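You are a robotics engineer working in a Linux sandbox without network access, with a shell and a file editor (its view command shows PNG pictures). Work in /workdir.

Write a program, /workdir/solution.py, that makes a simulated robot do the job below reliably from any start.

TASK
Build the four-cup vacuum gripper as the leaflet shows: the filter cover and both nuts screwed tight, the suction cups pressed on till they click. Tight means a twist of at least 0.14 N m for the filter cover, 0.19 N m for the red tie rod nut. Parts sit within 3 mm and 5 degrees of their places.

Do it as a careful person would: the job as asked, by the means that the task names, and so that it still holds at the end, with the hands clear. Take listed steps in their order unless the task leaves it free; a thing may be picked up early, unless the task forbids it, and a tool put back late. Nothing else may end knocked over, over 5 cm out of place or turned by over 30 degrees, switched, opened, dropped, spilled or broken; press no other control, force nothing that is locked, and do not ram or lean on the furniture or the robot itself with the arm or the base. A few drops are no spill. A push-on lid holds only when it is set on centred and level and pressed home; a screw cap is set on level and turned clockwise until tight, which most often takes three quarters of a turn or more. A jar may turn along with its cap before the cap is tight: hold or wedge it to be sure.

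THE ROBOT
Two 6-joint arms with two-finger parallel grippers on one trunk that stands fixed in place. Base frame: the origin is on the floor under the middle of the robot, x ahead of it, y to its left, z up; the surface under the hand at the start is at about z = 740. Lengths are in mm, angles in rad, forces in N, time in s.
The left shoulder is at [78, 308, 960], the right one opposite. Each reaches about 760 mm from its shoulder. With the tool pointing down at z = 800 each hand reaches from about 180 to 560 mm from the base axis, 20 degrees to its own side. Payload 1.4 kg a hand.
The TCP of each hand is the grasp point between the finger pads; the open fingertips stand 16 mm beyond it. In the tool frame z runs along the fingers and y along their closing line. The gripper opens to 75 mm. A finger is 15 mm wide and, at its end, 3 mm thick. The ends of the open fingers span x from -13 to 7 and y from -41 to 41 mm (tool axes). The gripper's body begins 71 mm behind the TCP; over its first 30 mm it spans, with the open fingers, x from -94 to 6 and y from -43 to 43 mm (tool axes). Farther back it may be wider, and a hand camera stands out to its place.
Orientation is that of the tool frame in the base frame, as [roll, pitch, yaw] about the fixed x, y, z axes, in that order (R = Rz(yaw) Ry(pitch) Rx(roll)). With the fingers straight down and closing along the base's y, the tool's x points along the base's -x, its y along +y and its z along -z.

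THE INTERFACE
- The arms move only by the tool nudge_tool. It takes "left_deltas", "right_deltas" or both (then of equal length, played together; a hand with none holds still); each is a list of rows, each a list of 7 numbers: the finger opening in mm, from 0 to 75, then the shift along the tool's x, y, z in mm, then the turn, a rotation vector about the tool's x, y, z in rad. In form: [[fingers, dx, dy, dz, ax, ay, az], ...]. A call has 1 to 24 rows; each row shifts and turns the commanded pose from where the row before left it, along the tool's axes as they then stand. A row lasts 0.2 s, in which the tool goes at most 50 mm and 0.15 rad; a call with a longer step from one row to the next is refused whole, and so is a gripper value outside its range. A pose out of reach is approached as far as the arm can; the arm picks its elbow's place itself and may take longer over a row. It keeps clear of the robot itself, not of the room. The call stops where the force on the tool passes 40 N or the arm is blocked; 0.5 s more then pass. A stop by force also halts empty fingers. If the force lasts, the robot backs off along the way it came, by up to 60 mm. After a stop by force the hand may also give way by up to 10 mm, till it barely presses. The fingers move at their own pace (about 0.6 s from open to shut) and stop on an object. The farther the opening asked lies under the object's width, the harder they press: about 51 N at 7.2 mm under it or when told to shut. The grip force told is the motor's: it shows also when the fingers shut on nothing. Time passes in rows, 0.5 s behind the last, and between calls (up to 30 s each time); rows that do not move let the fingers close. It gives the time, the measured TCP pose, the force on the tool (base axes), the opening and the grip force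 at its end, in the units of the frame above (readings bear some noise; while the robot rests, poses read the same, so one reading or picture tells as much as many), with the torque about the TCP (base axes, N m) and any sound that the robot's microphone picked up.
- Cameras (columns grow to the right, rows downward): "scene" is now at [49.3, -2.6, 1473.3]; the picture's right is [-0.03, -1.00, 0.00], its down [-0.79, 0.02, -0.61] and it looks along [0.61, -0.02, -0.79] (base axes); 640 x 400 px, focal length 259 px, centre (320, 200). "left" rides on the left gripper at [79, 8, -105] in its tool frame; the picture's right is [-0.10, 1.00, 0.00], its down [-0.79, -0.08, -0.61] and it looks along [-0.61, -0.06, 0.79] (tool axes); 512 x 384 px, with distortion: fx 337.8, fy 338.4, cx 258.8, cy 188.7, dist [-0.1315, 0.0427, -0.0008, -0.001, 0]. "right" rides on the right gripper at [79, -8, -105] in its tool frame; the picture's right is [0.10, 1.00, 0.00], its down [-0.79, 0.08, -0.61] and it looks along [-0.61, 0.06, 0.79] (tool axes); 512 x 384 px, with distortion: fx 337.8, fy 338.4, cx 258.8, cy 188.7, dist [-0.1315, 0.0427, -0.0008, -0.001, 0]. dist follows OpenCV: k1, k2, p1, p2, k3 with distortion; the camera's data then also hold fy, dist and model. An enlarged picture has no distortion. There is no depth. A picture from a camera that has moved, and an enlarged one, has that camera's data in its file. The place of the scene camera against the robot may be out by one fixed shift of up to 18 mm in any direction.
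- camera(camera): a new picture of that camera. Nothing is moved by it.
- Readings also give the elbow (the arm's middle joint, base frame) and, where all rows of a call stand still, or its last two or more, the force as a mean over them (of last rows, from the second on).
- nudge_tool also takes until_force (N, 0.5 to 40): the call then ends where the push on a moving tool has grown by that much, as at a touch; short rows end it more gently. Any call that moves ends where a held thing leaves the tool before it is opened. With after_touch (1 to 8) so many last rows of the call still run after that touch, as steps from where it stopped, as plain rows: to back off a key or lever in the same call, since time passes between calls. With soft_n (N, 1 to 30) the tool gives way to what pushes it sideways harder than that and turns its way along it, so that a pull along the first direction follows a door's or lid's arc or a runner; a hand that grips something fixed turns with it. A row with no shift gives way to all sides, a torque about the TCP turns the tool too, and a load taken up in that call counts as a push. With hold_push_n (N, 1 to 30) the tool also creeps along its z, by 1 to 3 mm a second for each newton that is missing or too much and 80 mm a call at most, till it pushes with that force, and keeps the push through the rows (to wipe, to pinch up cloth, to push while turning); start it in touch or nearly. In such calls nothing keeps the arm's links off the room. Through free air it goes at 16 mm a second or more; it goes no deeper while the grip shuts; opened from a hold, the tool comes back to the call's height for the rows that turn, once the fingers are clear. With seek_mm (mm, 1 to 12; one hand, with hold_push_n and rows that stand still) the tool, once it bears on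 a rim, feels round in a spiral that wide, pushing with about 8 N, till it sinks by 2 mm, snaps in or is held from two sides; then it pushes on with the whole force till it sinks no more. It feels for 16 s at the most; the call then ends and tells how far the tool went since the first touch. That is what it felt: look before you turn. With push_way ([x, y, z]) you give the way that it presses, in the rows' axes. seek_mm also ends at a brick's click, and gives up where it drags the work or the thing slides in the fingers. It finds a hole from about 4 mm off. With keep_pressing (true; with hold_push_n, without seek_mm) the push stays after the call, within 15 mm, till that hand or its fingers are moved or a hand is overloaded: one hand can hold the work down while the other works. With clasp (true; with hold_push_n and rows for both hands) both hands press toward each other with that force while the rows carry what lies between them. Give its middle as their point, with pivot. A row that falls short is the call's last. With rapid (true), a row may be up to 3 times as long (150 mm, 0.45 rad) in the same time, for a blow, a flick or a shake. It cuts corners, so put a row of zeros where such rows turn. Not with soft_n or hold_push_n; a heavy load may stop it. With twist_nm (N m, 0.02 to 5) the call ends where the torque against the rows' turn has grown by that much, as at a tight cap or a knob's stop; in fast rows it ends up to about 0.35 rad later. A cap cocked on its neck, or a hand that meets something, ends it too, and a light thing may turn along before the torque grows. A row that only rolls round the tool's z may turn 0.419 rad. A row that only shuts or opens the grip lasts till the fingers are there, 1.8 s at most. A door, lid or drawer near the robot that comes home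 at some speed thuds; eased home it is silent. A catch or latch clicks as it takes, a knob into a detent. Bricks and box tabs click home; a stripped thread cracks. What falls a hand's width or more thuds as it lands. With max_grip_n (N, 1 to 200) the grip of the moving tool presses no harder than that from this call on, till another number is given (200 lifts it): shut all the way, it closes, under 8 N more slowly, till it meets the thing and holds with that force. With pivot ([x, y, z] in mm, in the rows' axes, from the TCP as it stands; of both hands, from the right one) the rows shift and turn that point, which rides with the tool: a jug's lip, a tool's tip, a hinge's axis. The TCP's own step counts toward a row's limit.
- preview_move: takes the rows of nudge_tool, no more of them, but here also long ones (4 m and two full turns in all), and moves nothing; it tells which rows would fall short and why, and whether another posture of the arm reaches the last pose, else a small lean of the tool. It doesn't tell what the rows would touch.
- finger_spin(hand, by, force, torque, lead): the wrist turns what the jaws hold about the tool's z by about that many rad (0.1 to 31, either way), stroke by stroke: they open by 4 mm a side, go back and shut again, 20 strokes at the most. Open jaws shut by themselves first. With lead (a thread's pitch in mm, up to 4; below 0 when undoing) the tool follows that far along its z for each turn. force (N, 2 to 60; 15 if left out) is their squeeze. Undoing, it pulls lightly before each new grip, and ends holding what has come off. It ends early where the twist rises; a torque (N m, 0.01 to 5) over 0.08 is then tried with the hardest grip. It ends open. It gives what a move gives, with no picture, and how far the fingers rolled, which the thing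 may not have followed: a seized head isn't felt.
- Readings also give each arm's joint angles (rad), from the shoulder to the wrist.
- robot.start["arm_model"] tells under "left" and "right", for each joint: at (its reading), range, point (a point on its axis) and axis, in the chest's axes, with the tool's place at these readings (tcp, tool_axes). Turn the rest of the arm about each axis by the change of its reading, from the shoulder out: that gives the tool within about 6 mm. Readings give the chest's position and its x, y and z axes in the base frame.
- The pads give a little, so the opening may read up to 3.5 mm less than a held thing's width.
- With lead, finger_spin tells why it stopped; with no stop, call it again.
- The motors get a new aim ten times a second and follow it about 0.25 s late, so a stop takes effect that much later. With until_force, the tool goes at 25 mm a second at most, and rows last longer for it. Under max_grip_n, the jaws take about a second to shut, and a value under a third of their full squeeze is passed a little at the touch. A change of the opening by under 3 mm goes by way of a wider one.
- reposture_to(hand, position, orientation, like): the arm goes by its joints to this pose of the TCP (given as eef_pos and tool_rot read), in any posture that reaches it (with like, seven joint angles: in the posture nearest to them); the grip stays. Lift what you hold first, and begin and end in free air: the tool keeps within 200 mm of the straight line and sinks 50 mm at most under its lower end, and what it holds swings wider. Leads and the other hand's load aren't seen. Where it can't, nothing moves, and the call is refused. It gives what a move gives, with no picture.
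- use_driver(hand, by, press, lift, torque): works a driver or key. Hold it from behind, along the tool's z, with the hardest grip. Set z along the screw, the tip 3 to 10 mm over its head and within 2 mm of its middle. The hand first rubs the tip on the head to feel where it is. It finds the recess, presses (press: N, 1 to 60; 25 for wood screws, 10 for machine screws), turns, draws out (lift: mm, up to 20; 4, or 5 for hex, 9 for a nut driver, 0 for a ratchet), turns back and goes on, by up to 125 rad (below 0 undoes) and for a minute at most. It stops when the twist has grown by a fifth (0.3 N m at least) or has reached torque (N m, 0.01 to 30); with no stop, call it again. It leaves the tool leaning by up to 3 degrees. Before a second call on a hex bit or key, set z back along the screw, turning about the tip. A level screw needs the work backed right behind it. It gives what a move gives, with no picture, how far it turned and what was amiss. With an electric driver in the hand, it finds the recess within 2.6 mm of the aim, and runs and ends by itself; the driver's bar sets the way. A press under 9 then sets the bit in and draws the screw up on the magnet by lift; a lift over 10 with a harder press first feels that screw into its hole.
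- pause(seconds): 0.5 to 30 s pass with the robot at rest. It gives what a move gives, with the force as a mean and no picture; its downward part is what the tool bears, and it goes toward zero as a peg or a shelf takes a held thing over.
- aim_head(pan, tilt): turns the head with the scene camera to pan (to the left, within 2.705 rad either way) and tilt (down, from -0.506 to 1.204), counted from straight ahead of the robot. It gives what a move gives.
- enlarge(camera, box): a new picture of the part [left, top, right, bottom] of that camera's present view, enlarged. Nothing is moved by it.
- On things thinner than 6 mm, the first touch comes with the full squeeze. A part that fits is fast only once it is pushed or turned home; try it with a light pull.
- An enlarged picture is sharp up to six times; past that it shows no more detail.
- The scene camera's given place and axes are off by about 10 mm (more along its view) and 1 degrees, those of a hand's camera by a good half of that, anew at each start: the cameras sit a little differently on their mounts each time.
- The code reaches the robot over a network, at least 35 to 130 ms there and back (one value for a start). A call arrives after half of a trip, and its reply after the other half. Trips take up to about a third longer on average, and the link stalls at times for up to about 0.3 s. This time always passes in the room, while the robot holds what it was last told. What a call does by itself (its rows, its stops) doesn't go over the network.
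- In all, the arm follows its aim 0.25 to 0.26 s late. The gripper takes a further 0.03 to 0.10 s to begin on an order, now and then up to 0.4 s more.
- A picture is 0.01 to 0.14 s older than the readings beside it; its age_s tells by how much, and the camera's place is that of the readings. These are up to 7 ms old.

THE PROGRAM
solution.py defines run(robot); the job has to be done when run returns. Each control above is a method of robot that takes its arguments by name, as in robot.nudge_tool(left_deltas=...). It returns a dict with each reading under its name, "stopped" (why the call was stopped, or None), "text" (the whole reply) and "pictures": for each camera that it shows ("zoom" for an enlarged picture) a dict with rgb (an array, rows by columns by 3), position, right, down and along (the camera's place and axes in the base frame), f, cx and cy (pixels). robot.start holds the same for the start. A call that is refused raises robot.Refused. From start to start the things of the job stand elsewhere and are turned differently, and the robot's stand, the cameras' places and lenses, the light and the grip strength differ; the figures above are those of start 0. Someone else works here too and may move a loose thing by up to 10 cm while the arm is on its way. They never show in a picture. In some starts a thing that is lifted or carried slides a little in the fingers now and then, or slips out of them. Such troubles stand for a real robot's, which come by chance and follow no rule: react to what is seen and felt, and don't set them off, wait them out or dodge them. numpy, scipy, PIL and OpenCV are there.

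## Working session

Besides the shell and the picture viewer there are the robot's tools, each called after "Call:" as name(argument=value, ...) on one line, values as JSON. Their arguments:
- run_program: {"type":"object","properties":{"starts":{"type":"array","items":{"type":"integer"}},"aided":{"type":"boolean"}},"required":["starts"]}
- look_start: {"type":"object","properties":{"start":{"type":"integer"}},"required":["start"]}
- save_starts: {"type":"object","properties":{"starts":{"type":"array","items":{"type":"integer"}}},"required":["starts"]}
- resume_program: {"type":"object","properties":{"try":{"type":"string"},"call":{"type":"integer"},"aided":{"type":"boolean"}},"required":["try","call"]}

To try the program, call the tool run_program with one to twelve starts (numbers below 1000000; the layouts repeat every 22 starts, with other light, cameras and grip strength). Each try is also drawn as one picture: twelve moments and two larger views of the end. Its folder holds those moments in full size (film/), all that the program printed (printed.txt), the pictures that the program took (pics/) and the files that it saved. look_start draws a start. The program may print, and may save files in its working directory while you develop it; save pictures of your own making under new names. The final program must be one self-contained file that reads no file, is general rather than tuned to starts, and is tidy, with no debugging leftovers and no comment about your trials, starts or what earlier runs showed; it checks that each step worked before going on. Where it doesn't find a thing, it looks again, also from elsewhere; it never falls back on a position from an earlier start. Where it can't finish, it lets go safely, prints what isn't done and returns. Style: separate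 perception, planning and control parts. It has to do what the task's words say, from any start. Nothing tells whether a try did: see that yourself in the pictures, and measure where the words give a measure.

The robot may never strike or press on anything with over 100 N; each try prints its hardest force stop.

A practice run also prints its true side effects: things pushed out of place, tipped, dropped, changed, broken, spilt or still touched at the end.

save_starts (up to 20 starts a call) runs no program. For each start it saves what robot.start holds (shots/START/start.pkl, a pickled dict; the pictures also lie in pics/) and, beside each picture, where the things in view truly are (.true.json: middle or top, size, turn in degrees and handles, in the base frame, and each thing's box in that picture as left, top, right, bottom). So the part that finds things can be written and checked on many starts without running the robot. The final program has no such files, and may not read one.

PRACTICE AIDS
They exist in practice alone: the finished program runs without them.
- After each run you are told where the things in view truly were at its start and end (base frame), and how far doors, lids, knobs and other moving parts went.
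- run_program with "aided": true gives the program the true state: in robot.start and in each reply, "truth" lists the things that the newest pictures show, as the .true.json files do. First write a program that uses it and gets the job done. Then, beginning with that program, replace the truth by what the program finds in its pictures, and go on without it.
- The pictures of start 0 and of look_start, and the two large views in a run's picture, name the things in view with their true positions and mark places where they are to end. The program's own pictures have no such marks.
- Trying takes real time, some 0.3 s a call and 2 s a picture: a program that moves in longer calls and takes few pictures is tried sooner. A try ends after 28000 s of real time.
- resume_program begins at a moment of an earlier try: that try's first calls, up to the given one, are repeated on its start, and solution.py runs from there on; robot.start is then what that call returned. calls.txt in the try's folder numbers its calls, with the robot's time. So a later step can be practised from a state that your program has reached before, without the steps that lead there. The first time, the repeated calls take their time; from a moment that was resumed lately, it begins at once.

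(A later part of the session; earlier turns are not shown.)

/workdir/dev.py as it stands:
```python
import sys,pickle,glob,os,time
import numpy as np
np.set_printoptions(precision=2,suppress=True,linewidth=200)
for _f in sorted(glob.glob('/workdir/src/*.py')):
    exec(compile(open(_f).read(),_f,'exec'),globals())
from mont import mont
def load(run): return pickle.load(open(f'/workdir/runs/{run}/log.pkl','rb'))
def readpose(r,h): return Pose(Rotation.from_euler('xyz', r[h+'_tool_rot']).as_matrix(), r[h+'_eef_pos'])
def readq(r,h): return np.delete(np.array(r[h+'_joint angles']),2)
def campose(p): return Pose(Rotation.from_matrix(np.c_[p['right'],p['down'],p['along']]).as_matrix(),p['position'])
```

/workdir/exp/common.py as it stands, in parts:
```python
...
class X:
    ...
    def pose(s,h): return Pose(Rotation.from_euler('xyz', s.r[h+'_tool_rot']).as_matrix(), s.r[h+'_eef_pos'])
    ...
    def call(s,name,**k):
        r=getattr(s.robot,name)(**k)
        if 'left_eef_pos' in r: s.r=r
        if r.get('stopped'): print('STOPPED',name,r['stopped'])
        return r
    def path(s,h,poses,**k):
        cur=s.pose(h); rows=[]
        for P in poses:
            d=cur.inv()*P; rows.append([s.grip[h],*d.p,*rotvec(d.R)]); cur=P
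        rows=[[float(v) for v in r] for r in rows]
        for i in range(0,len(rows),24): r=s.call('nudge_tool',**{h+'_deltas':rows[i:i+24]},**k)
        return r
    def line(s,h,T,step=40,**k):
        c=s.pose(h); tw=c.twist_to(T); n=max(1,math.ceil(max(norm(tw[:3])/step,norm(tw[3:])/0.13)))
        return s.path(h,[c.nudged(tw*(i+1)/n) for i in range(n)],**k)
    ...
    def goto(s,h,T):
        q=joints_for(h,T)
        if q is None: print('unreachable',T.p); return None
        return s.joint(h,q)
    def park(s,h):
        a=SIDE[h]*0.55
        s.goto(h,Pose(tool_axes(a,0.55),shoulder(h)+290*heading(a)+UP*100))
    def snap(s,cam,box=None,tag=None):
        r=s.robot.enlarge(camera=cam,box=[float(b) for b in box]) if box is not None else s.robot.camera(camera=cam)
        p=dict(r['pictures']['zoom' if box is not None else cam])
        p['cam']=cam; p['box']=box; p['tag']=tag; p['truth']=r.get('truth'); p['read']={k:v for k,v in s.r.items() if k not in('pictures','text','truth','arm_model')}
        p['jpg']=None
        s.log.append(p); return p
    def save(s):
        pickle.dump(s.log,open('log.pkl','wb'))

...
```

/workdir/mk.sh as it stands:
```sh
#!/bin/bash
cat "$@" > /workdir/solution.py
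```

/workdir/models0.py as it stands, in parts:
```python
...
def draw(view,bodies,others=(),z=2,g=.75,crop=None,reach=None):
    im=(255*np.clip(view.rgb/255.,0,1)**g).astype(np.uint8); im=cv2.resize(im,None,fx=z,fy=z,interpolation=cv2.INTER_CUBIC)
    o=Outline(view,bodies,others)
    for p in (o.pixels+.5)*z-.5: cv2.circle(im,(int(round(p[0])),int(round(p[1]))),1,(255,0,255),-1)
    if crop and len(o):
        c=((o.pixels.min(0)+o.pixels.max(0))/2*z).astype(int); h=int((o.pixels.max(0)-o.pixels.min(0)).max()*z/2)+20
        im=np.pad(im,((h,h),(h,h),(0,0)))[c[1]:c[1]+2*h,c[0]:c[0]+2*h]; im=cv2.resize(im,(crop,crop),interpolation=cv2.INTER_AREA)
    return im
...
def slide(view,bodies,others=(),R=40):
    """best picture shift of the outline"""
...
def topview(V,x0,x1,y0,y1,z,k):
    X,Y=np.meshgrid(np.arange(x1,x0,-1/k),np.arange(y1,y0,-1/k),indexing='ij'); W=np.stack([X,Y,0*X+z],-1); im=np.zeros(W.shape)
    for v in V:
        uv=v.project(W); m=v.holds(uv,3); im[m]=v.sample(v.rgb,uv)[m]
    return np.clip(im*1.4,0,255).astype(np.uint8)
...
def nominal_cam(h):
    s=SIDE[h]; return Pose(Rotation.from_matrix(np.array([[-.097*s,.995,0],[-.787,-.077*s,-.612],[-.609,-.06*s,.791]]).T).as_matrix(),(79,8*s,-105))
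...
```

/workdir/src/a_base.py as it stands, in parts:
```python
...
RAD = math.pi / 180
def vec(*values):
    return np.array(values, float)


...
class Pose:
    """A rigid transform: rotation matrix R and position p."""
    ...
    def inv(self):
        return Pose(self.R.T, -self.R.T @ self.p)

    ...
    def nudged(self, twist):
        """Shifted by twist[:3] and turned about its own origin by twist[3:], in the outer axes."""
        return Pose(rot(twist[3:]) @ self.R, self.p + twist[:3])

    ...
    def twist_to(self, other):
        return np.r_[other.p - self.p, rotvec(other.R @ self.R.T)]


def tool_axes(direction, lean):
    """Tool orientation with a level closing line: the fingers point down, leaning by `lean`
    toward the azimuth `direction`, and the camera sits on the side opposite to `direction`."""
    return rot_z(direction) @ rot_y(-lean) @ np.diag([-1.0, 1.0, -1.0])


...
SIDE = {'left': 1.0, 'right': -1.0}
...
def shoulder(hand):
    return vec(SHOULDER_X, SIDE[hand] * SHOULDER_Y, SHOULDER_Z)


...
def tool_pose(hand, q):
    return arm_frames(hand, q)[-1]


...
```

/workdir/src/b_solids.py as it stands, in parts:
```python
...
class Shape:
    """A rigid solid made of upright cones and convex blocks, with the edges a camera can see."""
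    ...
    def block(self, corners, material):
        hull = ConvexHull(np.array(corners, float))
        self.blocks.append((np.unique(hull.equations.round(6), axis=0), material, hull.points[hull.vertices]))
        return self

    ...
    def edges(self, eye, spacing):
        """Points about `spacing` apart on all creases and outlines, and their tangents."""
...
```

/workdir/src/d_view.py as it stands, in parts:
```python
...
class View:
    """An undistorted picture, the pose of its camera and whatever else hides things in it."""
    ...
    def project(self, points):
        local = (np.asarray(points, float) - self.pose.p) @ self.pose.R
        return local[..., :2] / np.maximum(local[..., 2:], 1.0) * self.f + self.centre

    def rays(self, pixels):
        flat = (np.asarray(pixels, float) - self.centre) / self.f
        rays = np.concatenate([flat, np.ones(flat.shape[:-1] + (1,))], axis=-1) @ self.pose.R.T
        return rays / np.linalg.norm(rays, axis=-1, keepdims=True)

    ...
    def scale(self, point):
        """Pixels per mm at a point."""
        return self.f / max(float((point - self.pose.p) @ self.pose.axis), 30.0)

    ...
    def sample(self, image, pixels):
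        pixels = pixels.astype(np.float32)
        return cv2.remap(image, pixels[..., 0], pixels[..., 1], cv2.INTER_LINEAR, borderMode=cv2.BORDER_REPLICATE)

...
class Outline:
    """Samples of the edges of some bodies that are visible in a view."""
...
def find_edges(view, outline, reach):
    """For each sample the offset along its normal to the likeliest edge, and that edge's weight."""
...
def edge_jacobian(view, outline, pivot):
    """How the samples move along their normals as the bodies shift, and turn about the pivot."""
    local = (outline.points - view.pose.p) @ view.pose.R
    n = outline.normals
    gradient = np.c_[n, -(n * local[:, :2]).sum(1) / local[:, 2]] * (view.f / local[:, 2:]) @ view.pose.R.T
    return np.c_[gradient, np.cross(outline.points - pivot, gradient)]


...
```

```bash
cd /workdir; head -32 runs/009_start5/printed.txt; cat mont.py; cat > tmp/a.py <<'EOF'
from dev import *
L=load('009_start5')
g=lambda p:(255*(p['rgb']/255.)**.5).astype(np.uint8)
im=[g(p) for p in L if p['tag']=='other']
print(len(im))
while len(im)%4: im.append(im[0]*0)
cv2.imwrite('tmp/a.png',np.vstack([np.hstack([i[::-1,::-1] for i in im[k:k+4]]) for k in range(0,len(im),4)])[...,::-1])
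EOF
./py tmp/a.py
```

```text
[ 0.11 -0.04  1.9   1.01  0.39 -1.27]
plain 0 [ 1.6 -2.  -5.9  0.7] [ 0.4 -0.1  0.5  0.2] [0.2 0.  0.5 0.2] [-0.8  0.3  1.4  0.3] [-0.1  0.   1.5  0.2]
plain 0 [-3.5  2.7  4.8  0.3] [-0.2  2.1  1.7  0.5] [-0.2  0.6 -1.   0.3] [ 0.9 -1.  -0.5  0.1] [-0.2 -0.8 -0.7  0.3]
plain 0 [ 3.1 -1.  -2.   0.4] [ 1.1 -1.7 -2.2  0.2] [-1.1 -0.  -0.9  0.4] [0.9 1.1 0.4 0.3] [ 0.6 -0.6  0.4  0.3]
plain 0 [ 0.3  0.3 -1.7  0.2] [-0.2  0.8 -1.3  0.2] [-0.4 -0.  -1.3  0.3] [ 0.7 -0.7 -0.7  0.1] [-0.3  1.   0.6  0.3]
dither 0 2 [-1.2 -4.5  5.9  0.4] [ 1.7 -0.7  2.8  0.8] [-0.3  0.6 -0.9  0.2] [-0.3  0.1 -0.7  0.4]
dither 0 2 [-4.4  5.1 -1.8  0.3] [0.1 0.5 0.4 0.2] [-0.4 -0.1 -0.7  0.2] [ 0.6  0.3 -0.1  0.2]
dither 0 2 [ 1.4 -2.7 -1.5  0.3] [ 0.2 -1.   0.1  0.2] [ 0.5 -0.2 -0.5  0.2] [-1.4 -0.8 -2.3  0.4]
dither 0 4 [-0.2  2.7  5.3  0.3] [-0.2  0.1  0.1  0.3] [-0.1 -0.3  0.9  0.2] [ 0.3 -0.2  0.7  0.1]
dither 0 4 [ 2.9 -1.2  0.9  0.2] [-0.  -0.9 -0.9  0.2] [0.8 0.3 1.5 0.4] [ 0.1  0.  -0.2  0.1]
dither 0 4 [ 2.2  2.3 -1.3  0.2] [-0.1  0.1 -1.3  0.1] [-0.5 -0.3 -1.1  0.3] [ 1.  -0.1  1.2  0.6]
steps 0 0.0/-0.9 1.3/-0.6 1.3/0.1 2.7/-0.7 2.9/-0.1 2.1/0.7 1.0/-0.3 0.1/0.4 0.0/-0.5 -0.8/2.1
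steps 1 0.1/1.0 0.3/0.1 0.3/0.1 2.2/-0.9 1.4/-0.8 1.4/-0.3 1.4/0.4 0.6/1.6 -0.4/0.1 -1.2/0.5
steps 2 0.2/0.6 0.3/0.0 0.9/-0.8 0.9/-1.7 0.9/-0.9 0.8/-1.2 0.8/-0.1 0.9/-0.4 0.6/0.3 0.7/0.6
down [ 0.6  -0.2  -3.8   0.16 -0.24 -0.  ] [0.0, 1.2, 1.3] [-0.04, 0.04, -0.03]
down [ 0.4  -0.2  -8.5   0.22 -0.33 -0.  ] [0.0, 0.9, -0.5] [-0.04, -0.01, -0.02]
down [  0.6    0.1  -12.2    0.29  -0.42   0.  ] [-0.6, -0.7, 0.4] [-0.01, -0.02, 0.0]
down [  0.9    0.1  -17.9    0.29  -0.42   0.  ] [-0.6, 0.2, -0.6] [-0.01, 0.03, -0.03]
down [  1.1    0.7  -22.4    0.29  -0.42   0.  ] [0.4, -0.7, -0.5] [-0.01, 0.01, 0.02]
down [  0.4   -0.2  -28.1    0.22  -0.33  -0.  ] [1.7, 1.0, 0.7] [-0.05, 0.02, 0.0]
plain 0.5 [ 0.9 -0.6  1.3  0.2] [0.3 0.5 0.6 0.2] [ 0.3  0.7 -0.4  0.2] [ 0.1 -1.4 -1.   0.3] [-0.4 -0.1 -0.3  0.1]
plain 0.5 [-0.3  0.8  0.8  0.2] [0.5 0.9 1.9 0.3] [ 1.4 -0.2 -0.1  0.3] [-0.2  0.1 -0.9  0.2] [-0.7 -0.2 -0.3  0.3]
plain 0.5 [-2.3  2.2  3.3  0.3] [0.3 1.2 1.4 0.3] [1.1 0.  1.5 0.4] [-0.8  0.6 -0.3  0.2] [-0.1 -1.  -2.   0.2]
plain 0.5 [-2.5 -2.6 -4.9  0.4] [1.9 0.6 1.9 0.4] [ 0.6 -1.   0.2  0.2] [ 0.4  0.1 -0.4  0.1] [-0.7  0.3 -0.4  0.1]
dither 0.5 2 [ 1.7 -1.6 -0.2  0.2] [-0.3 -0.4 -0.3  0.4] [-0.4 -0.4 -0.3  0.4] [ 0.1 -0.2 -0.5  0.3]
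dither 0.5 2 [ 2.1 -0.6  1.9  0.4] [ 0.1 -0.1  0.1  0.1] [0.2 0.7 1.5 0.3] [-0.7 -0.3 -1.2  0.3]
dither 0.5 2 [-4.7  3.8  1.4  0.1] [0.  0.5 1.2 0.4] [ 0.1 -0.4  0.   0.2] [ 0.6 -0.1 -0.2  0.1]
dither 0.5 4 [ 0.8  0.1 -5.3  0.2] [-0.2  0.4 -0.2  0.4] [ 0.  -0.  -0.1  0.5] [-0.1 -0.1  0.8  0.2]
dither 0.5 4 [ 0.3 -4.6  1.9  0.2] [0.1 0.  0.1 0.4] [ 0.1 -0.2  0.2  0.3] [-0.3 -0.1 -0.2  0.3]
dither 0.5 4 [ 2.9  0.3 -2.3  0.1] [ 0.2 -0.3  0.1  0.2] [0.3 0.2 0.4 0.2] [-0.2 -0.1  0.1  0.2]
steps 0 0.2/-0.3 1.2/-1.9 1.5/0.0 2.0/-0.9 2.0/-0.7 1.9/0.3 1.6/0.1 0.9/1.8 0.9/0.4 -0.7/1.2
steps 1 -0.1/-0.1 0.1/-0.2 1.0/0.5 2.2/-1.3 1.8/-0.3 1.5/0.1 1.8/1.5 0.7/0.6 0.2/0.7 -1.2/1.0
import sys
from PIL import Image
def mont(files, out, cols=2, scale=1.0):
    ims=[Image.open(f).convert('RGB') if isinstance(f,str) else Image.fromarray(f) for f in files]
    w=max(i.width for i in ims);h=max(i.height for i in ims)
    rows=(len(ims)+cols-1)//cols
    M=Image.new('RGB',(w*cols,h*rows))
    for k,i in enumerate(ims): M.paste(i,((k%cols)*w,(k//cols)*h))
    if scale!=1: M=M.resize((int(M.width*scale),int(M.height*scale)),Image.LANCZOS)
    M.save(out)
if __name__=='__main__':
    mont(sys.argv[4:],sys.argv[1],int(sys.argv[2]),float(sys.argv[3]))
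8
```

View /workdir/tmp/a.png

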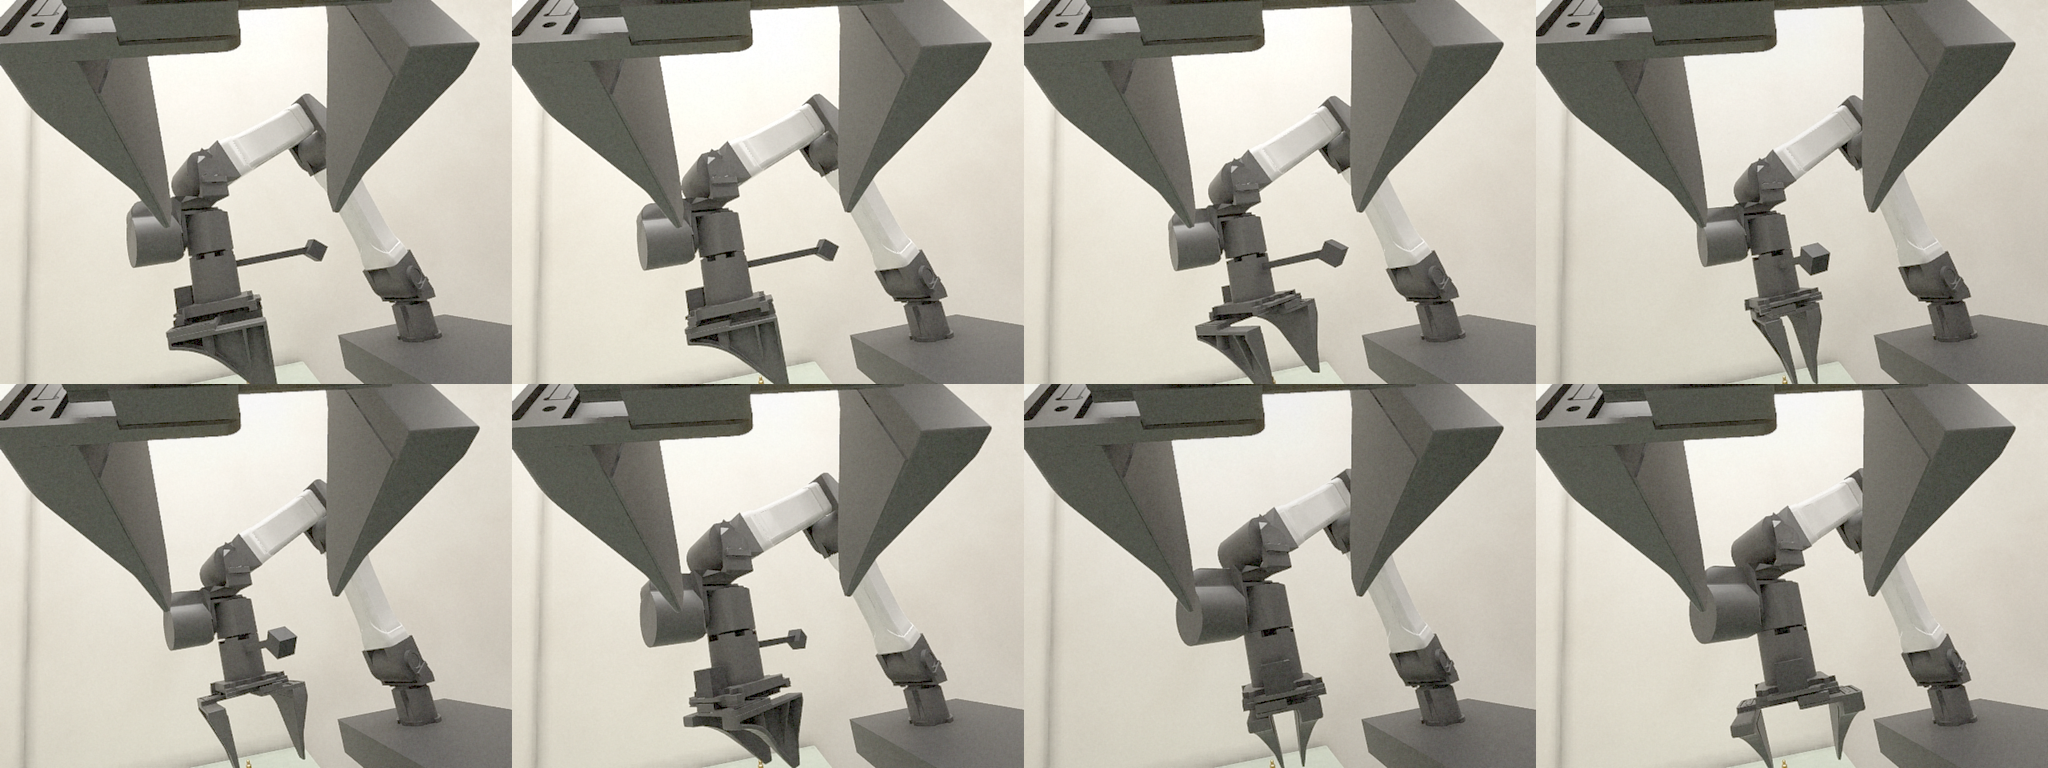

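```bash
cd /workdir; cat > exp/e4.py <<'EOF'

def run(robot):
    x=X(robot); x.park('left'); x.park('right')
    C=Pose(tool_axes(-1.57,1.2),[340,130,1020])
    x.goto('left',C)
    for a,g,p in ((0,4,(310,-50,970)),(0,75,(310,-50,970)),(-1.3,75,(340,-50,970)),(-1.3,20,(340,-50,970)),(1.57,75,(340,-100,970)),(1.57,0,(340,-100,970))):
        T=Pose(tool_axes(a,0),p); x.grip['right']=g
        if x.goto('right',T) is None: continue
        x.call('pause',seconds=0.5)
        x.snap('left',[0,0,512,384],'other'); x.snap('left',[106,0,406,225],'otherz')
    x.park('left'); x.park('right')
    for h in SIDE:
        x.goto(h,Pose(tool_axes(0,0.9),[400,SIDE[h]*200,1060]))
        for g in (75,50,30,15,0):
            x.grip[h]=g; x.path(h,[x.pose(h)]*4)
            x.snap(h,[0,0,512,384],'self'); x.snap(h,[126,100,386,295],'selfz')
    x.save()
EOF
./mk.sh src/a_base.py exp/common.py exp/e4.py
```

```text
(no output)
```

Call:
run_program(starts=[5])

```text
start 5: the program ran to its end; ended at 59 s after 61 calls; force stops 0; side effects: none; picture: runs/010_start5/film.png
truly, at the start (base frame, mm): gripper flange middle [432.0, -20.0, 796.0], turned -89.0 degrees; filter element middle [293.0, 40.0, 753.0], turned -61.0 degrees; spacer tube middle [568.0, 65.0, 762.0], turned -19.0 degrees; spacer tube middle [267.0, -33.0, 762.0], turned 58.0 degrees; carrier bar middle [442.0, 370.0, 766.0], turned -5.0 degrees; keeper bar middle [351.0, 262.0, 752.0], turned -176.0 degrees; coil spring middle [499.0, -557.0, 750.0], turned 86.0 degrees; cup plunger middle [440.0, -349.0, 778.0], turned -173.0 degrees; coil spring middle [656.0, -362.0, 750.0], turned -56.0 degrees; cup plunger middle [361.0, -456.0, 778.0], turned 18.0 degrees; coil spring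 middle [530.0, -410.0, 758.0], turned -141.0 degrees; cup plunger middle [591.0, -122.0, 770.0], turned 58.0 degrees; coil spring middle [224.0, -428.0, 750.0], turned 102.0 degrees; cup plunger middle [632.0, -495.0, 770.0], turned 18.0 degrees; filter cover middle [326.0, 96.0, 752.0], turned 53.0 degrees; red tie rod nut middle [275.0, -291.0, 763.0], turned 76.0 degrees
truly, at the end (base frame, mm): gripper flange middle [432.0, -20.0, 796.0], turned -89.0 degrees; filter element middle [293.0, 40.0, 753.0], turned -61.0 degrees; spacer tube middle [568.0, 65.0, 762.0], turned -19.0 degrees; spacer tube middle [267.0, -33.0, 762.0], turned 58.0 degrees; carrier bar middle [442.0, 370.0, 766.0], turned -5.0 degrees; keeper bar middle [351.0, 262.0, 752.0], turned -176.0 degrees; coil spring middle [499.0, -557.0, 750.0], turned 86.0 degrees; cup plunger middle [440.0, -349.0, 778.0], turned -173.0 degrees; cup plunger middle [361.0, -456.0, 778.0], turned 18.0 degrees; coil spring middle [530.0, -410.0, 758.0], turned -141.0 degrees; cup plunger middle [591.0, -122.0, 770.0], turned 58.0 degrees; coil spring middle [224.0, -428.0, 750.0], turned 102.0 degrees; cup plunger middle [632.0, -495.0, 770.0], turned 18.0 degrees; filter cover middle [326.0, 96.0, 752.0], turned 53.0 degrees; red tie rod nut middle [275.0, -291.0, 763.0], turned 76.0 degrees; red tie rod nut middle [395.0, -181.0, 755.0], turned 77.0 degrees
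```

```bash
cd /workdir; cat > tmp/a.py <<'EOF'
from models0 import *
L=load('010_start5')
# arm errors of start 5
PAR={'right':dict(off=vec(-0.06,-0.13,1.1,2.17,0.66,1.7)*RAD,cam=vec(3.39,2.26,1.22,-0.24*RAD,0.06*RAD,0),base=vec(14.06,1.56,-1.86,-0.17*RAD,-0.65*RAD,0)),
'left':dict(off=vec(-0.31,-0.01,1.17,0.17,0.32,-3.06)*RAD,cam=vec(3.01,-0.43,3.88,-0.34*RAD,0.16*RAD,0.51*RAD),base=vec(-2.54,-4.9,-3.86,0.08*RAD,-1.15*RAD,0))}
def true(r,h):
    o=PAR[h]; return Pose(None,shoulder(h)).nudged(o['base'])*Pose(None,-shoulder(h))*tool_pose(h,readq(r,h)+o['off'])
out=[]
O=[p for p in L if p['tag']=='other']
for i,plane in ((0,'y2'),(2,'x'),(4,'x')):
    p=O[i]; v=View(p,true(p['read'],'left')*nominal_cam('left').nudged(PAR['left']['cam'])); T=true(p['read'],'right')
    k=3; U,Z=np.meshgrid(np.arange(-120,120,1/k),np.arange(-250,40,1/k))
    W=np.stack([U,0*U,Z],-1) if plane[0]=='y' else np.stack([0*U+(0 if i==2 else -44),U,Z],-1)
    im=(255*np.clip(v.sample(v.rgb,v.project(T(W)))/255,0,1)**.5).astype(np.uint8).copy()
    for u in range(-120,120,20): cv2.line(im,((u+120)*k,0),((u+120)*k,2000),(255,0,0) if u==0 else (0,160,255),1); cv2.putText(im,str(u),((u+120)*k+2,12),0,.4,(0,0,255))
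    for z in range(-240,40,20): cv2.line(im,(0,(z+250)*k),(2000,(z+250)*k),(255,0,0) if z==0 else (0,160,255),1); cv2.putText(im,str(z),(2,(z+250)*k-2),0,.4,(0,0,255))
    out.append(im); print(T.inv()(v.pose.p))
cv2.imwrite('tmp/a.png',np.hstack(out)[...,::-1])
EOF
./py tmp/a.py
```

```text
[-18.66 310.55 -22.82]
[300.87  73.49 -26.55]
[-363.27   14.21  -20.7 ]
```

View /workdir/tmp/a.png

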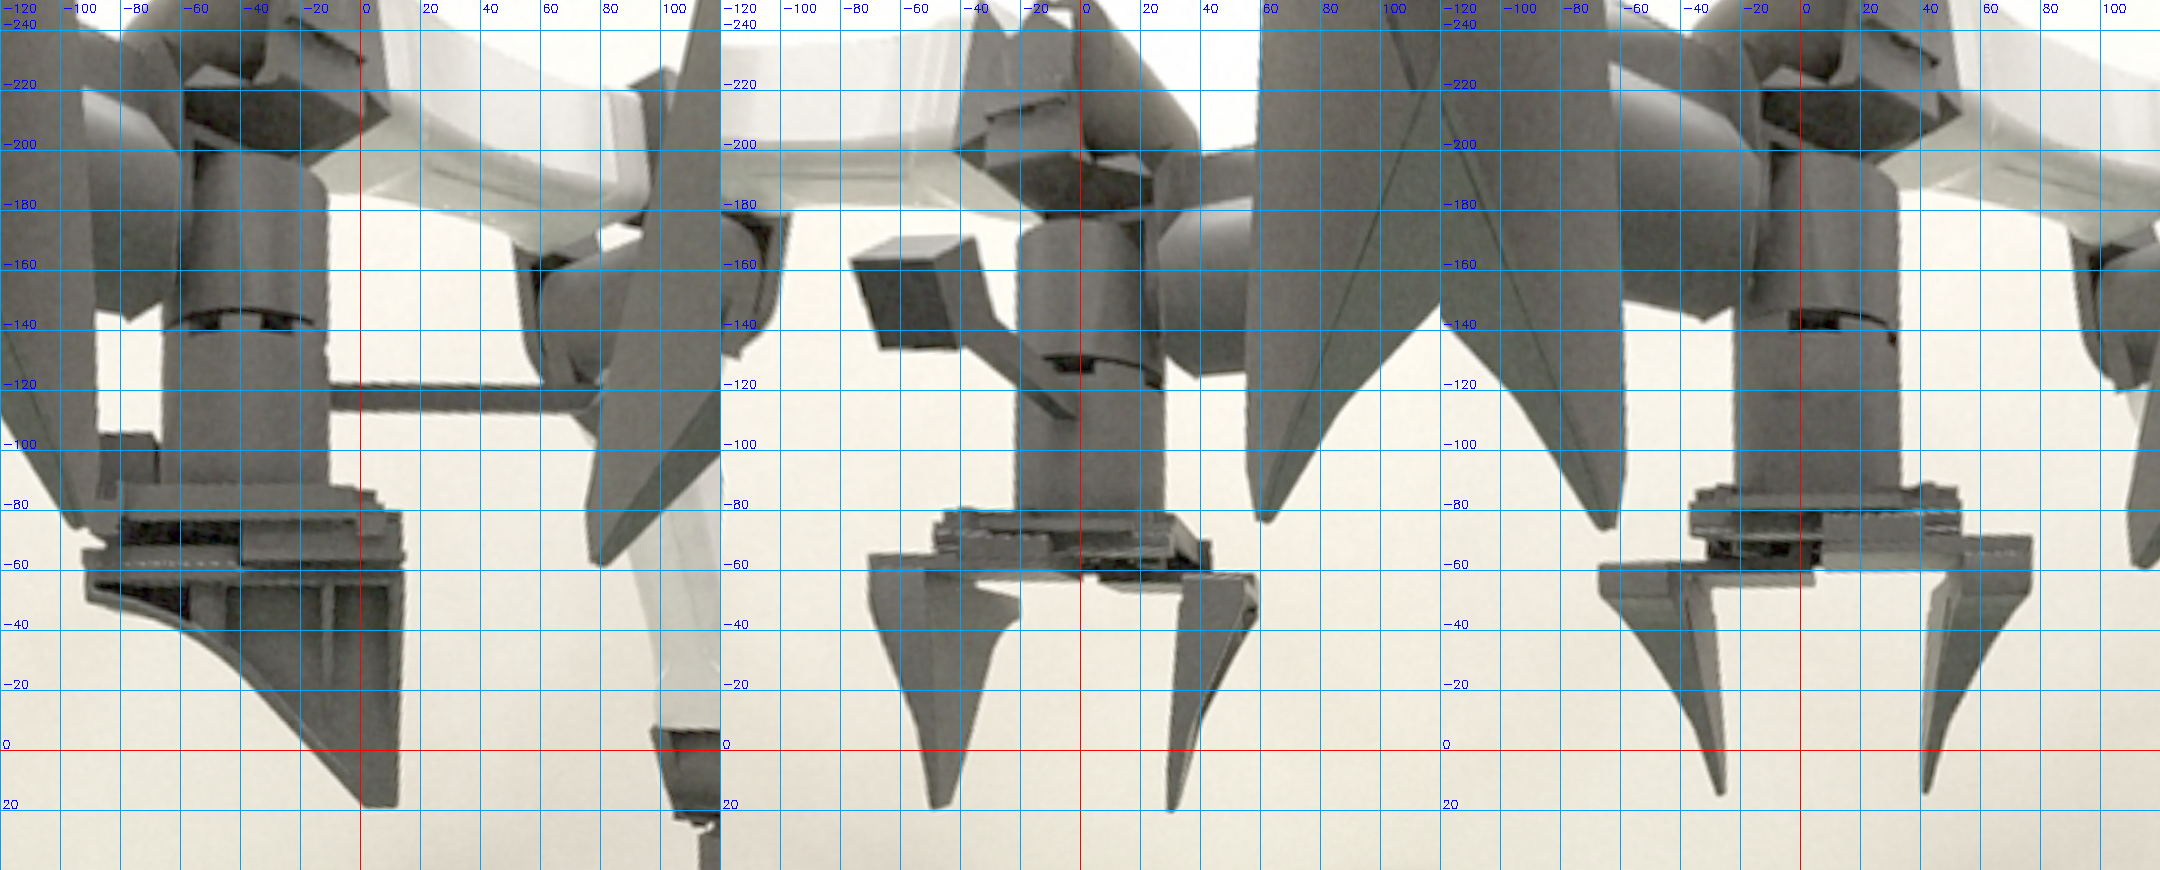

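```bash
cd /workdir; cat > tmp/a.py <<'EOF'
from models0 import *
L=load('010_start5')
g=lambda p:(255*np.clip(p['rgb']/255.*1.3,0,1)**.5).astype(np.uint8)
S=[p for p in L if p['tag']=='self']; Z=[p for p in L if p['tag']=='selfz']
print([(p['cam'],p['read'][p['cam']+'_grip_width']) for p in S])
cv2.imwrite('tmp/a.png',np.vstack([np.hstack([g(S[i]) for i in (0,2,4,5)]),np.hstack([g(Z[i]) for i in (0,2,4,8)])])[...,::-1])
EOF
./py tmp/a.py
```

```text
[('left', 74.9), ('left', 50.0), ('left', 29.9), ('left', 15.1), ('left', 0.0), ('right', 74.9), ('right', 50.0), ('right', 29.9), ('right', 15.1), ('right', 0.0)]
```

View /workdir/tmp/a.png

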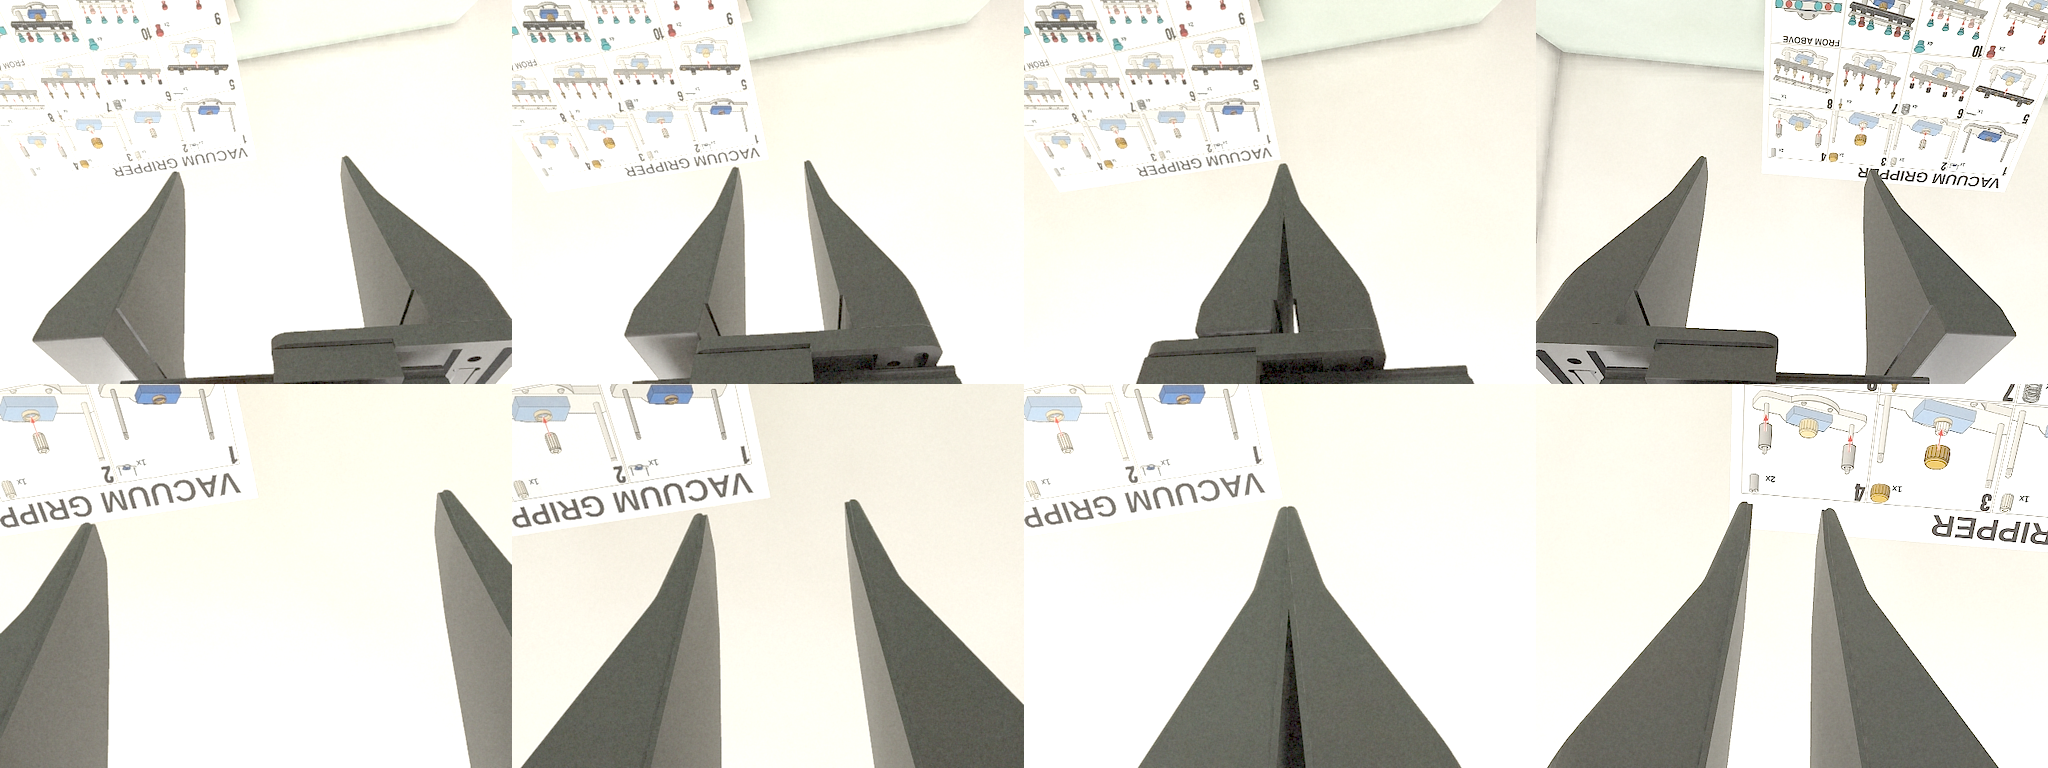

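```bash
cd /workdir; cat > shapefit.py <<'EOF'
from models0 import *
def shapefit(build,par,free,groups,reaches=(6,4,3,2,2),sig=None,verbose=True):
    """groups: list of dict(items=[(view,arg)],pose=Pose,prior=6x6,others=[]); build(par,arg)->Shape"""
    par=dict(par); p0=np.array([par[k] for k in free],float); n=len(free)
    for g in groups: g.setdefault('start',g['pose'])
    for reach in reaches:
        N=n+6*len(groups); H=np.zeros((N,N)); b=np.zeros(N); sup=[]
        for gi,g in enumerate(groups):
            T=g['pose']; ss=[]
            for view,arg in g['items']:
                sh=build(par,arg); o=Outline(view,[(sh,T)],g.get('others',()),3.0)
                if len(o)<10: continue
                eye=T.inv()(view.pose.p); sp=2.0**(round(2*math.log2(3.0/view.scale(T(sh.middle))))/2)
                base=sh.edges(eye,sp)[0]; J=np.zeros((len(o),N)); Jp=edge_jacobian(view,o,T.p); J[:,n+6*gi:n+6*gi+6]=Jp
                for j,k in enumerate(free):
                    for eps in (1e-3,-1e-3,1e-5):
                        q=build({**par,k:par[k]+eps},arg).edges(eye,sp)[0]
                        if len(q)==len(base): J[:,j]=(((q-base)[o.index]/eps)@T.R.T*Jp[:,:3]).sum(1); break
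                off,w=find_edges(view,o,reach); ss.append(np.mean(w*np.exp(-.5*off**2)))
                w=w/(1+(off/(.5*reach))**2)**2/(.5*reach)**2*min(1,150/len(o))
                H+=(J*w[:,None]).T@J; b+=J.T@(w*off)
            s=slice(n+6*gi,n+6*gi+6); H[s,s]+=g['prior']; b[s]-=g['prior']@g['start'].twist_to(T); g['support']=np.mean(ss) if ss else 0
        S=np.array([(sig or {}).get(k,1.5) for k in free],float)
        H[:n,:n]+=np.diag(1/S**2); b[:n]-=(np.array([par[k] for k in free])-p0)/S**2
        x=np.linalg.solve(H,b)
        for j,k in enumerate(free): par[k]+=x[j]
        for gi,g in enumerate(groups): g['pose']=g['pose'].nudged(x[n+6*gi:n+6*gi+6])
    sd=np.sqrt(np.diag(np.linalg.inv(H)))
    if verbose: print(', '.join('%s=%.2f(%.2f)'%(k,par[k],sd[j]) for j,k in enumerate(free))); print(np.array([g['support'] for g in groups]))
    return par
EOF
cat > tmp/fing2.py <<'EOF'
from shapefit import *
FP=dict(n0=6.0,z0=16,f0=-4.5,t0=2.6,u0=2.6,n1=6.3,z1=-10,f1=-28,t1=7.3,u1=7,n2=6.5,z2=-45,t2=22,g2=2,f2=-66,fz2=-44,g1=0.0,gf1=0.2,gf2=2)
def fingers(p,w):
    globals().update(p); s=Shape()
    for k in(-1,1):
        V=lambda x,y,z:(x,k*(w/2+y),z)
        A=[V(n0,0,z0),V(n0,t0,z0),V(f0,u0,z0),V(f0,0,z0)]; B=[V(n1,g1,z1),V(n1,t1,z1),V(f1,u1,z1),V(f1,gf1,z1)]; C=[V(n2,g2,z2),V(n2,t2,z2),V(f2,t2,fz2),V(f2,gf2,fz2)]
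        s.block(A+B,BLACK).block(B+C,BLACK)
        s.lines+=[(A[1],B[1]),(B[1],C[1]),(A[0],A[1]),(A[0],A[3]),(A[3],B[3]),(B[3],C[3])]
    return s
G=[]
for run in ('010_start5','007_start3','007_start5','007_start7'):
    L=load(run)
    for h in SIDE:
        it=[(View(p,nominal_cam(h)),p['read'][h+'_grip_width']) for p in L if p['cam']==h and p['tag'] in('self','selfz') and p['read'][h+'_grip_width']>10]
        for v,w in it: v.smooth=cv2.GaussianBlur(v.rgb,(0,0),.7)
        v,w=it[0]; sh,q=slide(v,[(fingers(FP,w),Pose())],R=30); d=v.rays(v.centre+sh)-v.rays(v.centre)
        G.append(dict(items=it,pose=Pose(None,d*140),start=Pose(),prior=np.diag([1/3**2]*3+[1/.008**2]*3),name=(run,h)))
shapefit(fingers,FP,[],G,(10,8,6,4))
FP=shapefit(fingers,FP,[k for k in FP if k not in('u0','u1','g1','g2','z2','fz2','z0','n0')],G,(6,5,4,3,2,2,2),sig=dict(f2=4,f1=3,z1=3,t2=4))
for g in G:
    M=g['pose'].inv()*nominal_cam(g['name'][1]); print(g['name'],nominal_cam(g['name'][1]).twist_to(M)*[1,1,1,57,57,57])
cv2.imwrite('tmp/a.png',np.vstack([np.hstack([draw(g['items'][i][0],[(fingers(FP,g['items'][i][1]),g['pose'])],z=1.5,g=.5) for g,i in r]) for r in(((G[0],1),(G[1],0)),((G[2],0),(G[3],1)))])[...,::-1])
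EOF
./py tmp/fing2.py
```

```text
[0.7  0.7  0.69 0.32 0.67 0.68 0.66 0.67]
f0=-6.72(0.16), t0=2.83(0.03), n1=6.12(0.12), z1=-11.00(0.17), f1=-28.90(0.27), t1=7.60(0.05), n2=6.32(0.20), t2=21.68(0.10), f2=-60.60(0.55), gf1=0.67(0.03), gf2=3.18(0.08)
[0.92 0.92 0.91 0.9  0.91 0.91 0.88 0.91]
('010_start5', 'left') [ 3.7  -1.27  3.52 -0.35 -0.02  0.31]
('010_start5', 'right') [ 3.65  2.01  3.22 -0.34 -0.02  0.07]
('007_start3', 'left') [ 0.11  1.7   1.19 -0.62 -0.25 -0.15]
('007_start3', 'right') [-5.42  6.82  7.29 -0.58 -0.07 -0.09]
('007_start5', 'left') [ 3.56 -1.28  3.62 -0.35  0.05  0.31]
('007_start5', 'right') [ 3.78  2.02  2.91 -0.33  0.02  0.08]
('007_start7', 'left') [-0.5   4.4  -0.91  0.62 -0.23  0.13]
('007_start7', 'right') [ 1.85  7.39  5.12  0.02 -0.01  0.35]
```

View /workdir/tmp/a.png

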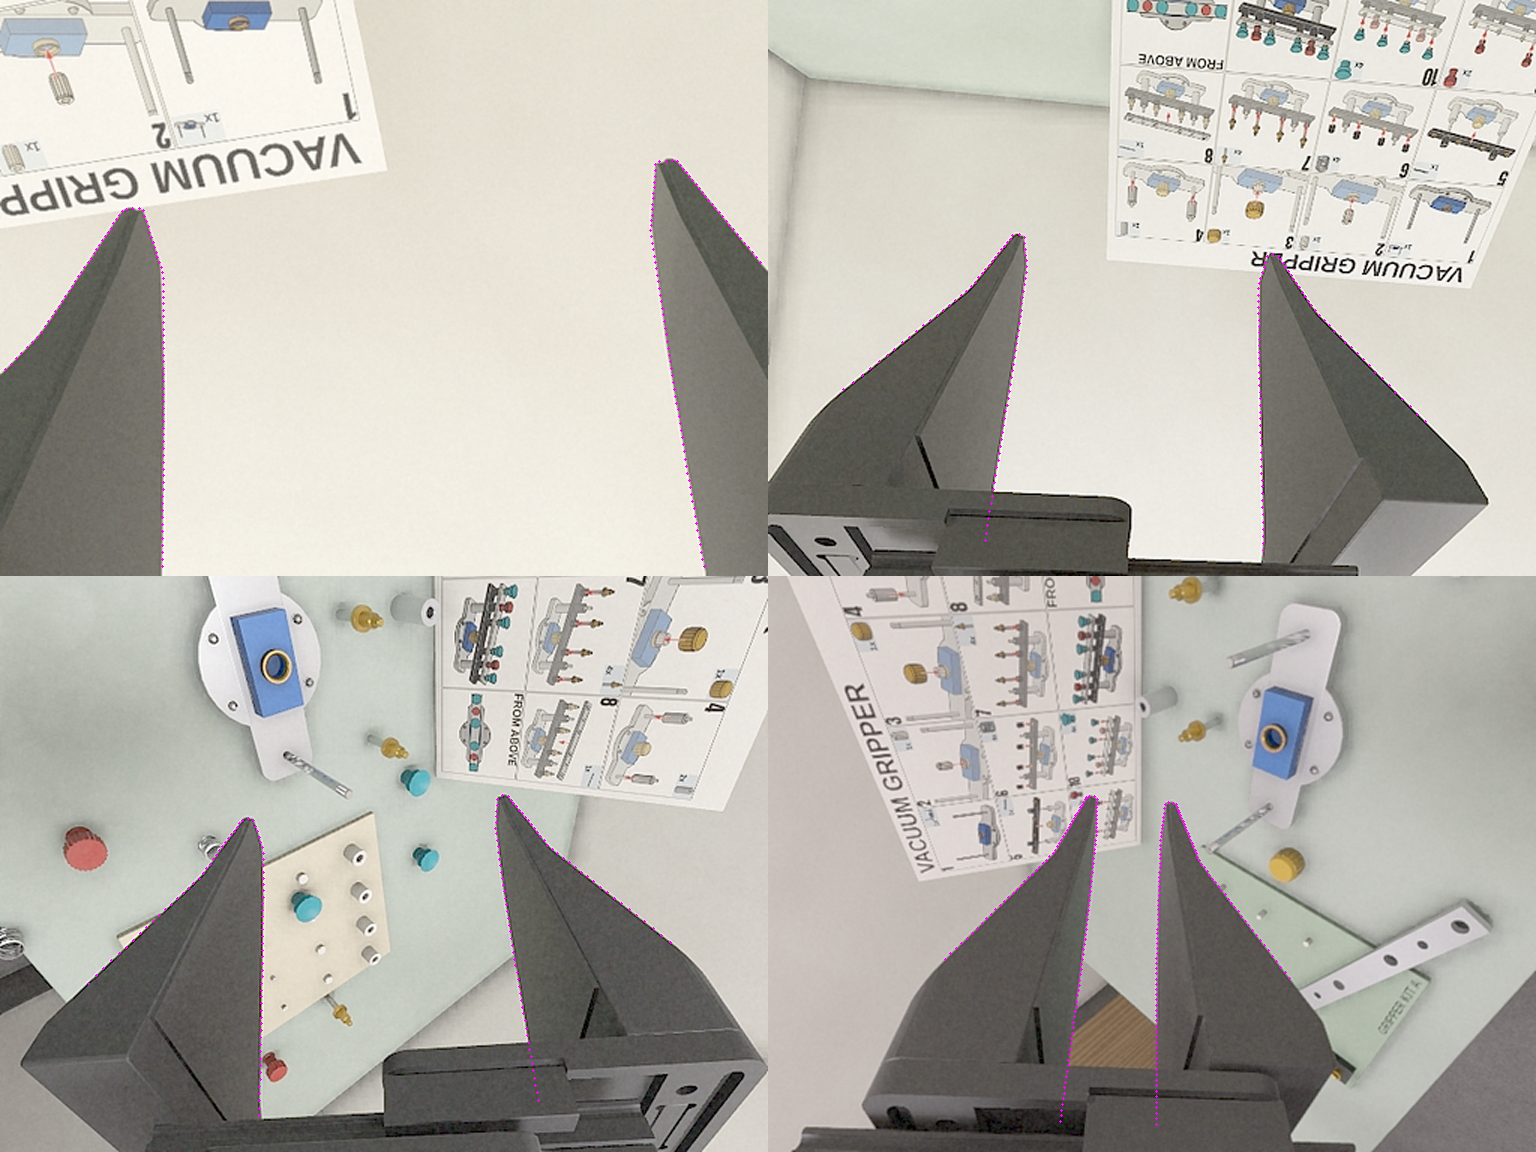

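```bash
cd /workdir; cat > tmp/a.py <<'EOF'
from models0 import *
rows=[]
for run in ('007_start7','006_start16'):
    L=load(run); V=[View(p,campose(p)) for p in L if p['tag']=='survey']; print(len(V),V[0].f,[p['box'] for p in L if p['tag']=='survey'])
    rows.append(topview(V,180,820,-660,780,748,1.3))
cv2.imwrite('tmp/a.png',np.vstack(rows)[...,::-1])
EOF
./py tmp/a.py
```

```text
12 1160.8 [[14, 120, 174, 220], [154, 120, 314, 220], [294, 120, 454, 220], [434, 120, 594, 220], [14, 171, 174, 271], [154, 171, 314, 271], [294, 171, 454, 271], [434, 171, 594, 271], [14, 221, 174, 321], [154, 221, 314, 321], [294, 221, 454, 321], [434, 221, 594, 321]]
15 1213.3 [[0, 120, 160, 220], [106, 120, 266, 220], [213, 120, 373, 220], [319, 120, 479, 220], [426, 120, 586, 220], [0, 171, 160, 271], [106, 171, 266, 271], [213, 171, 373, 271], [319, 171, 479, 271], [426, 171, 586, 271], [0, 222, 160, 322], [106, 222, 266, 322], [213, 222, 373, 322], [319, 222, 479, 322], [426, 222, 586, 322]]
```

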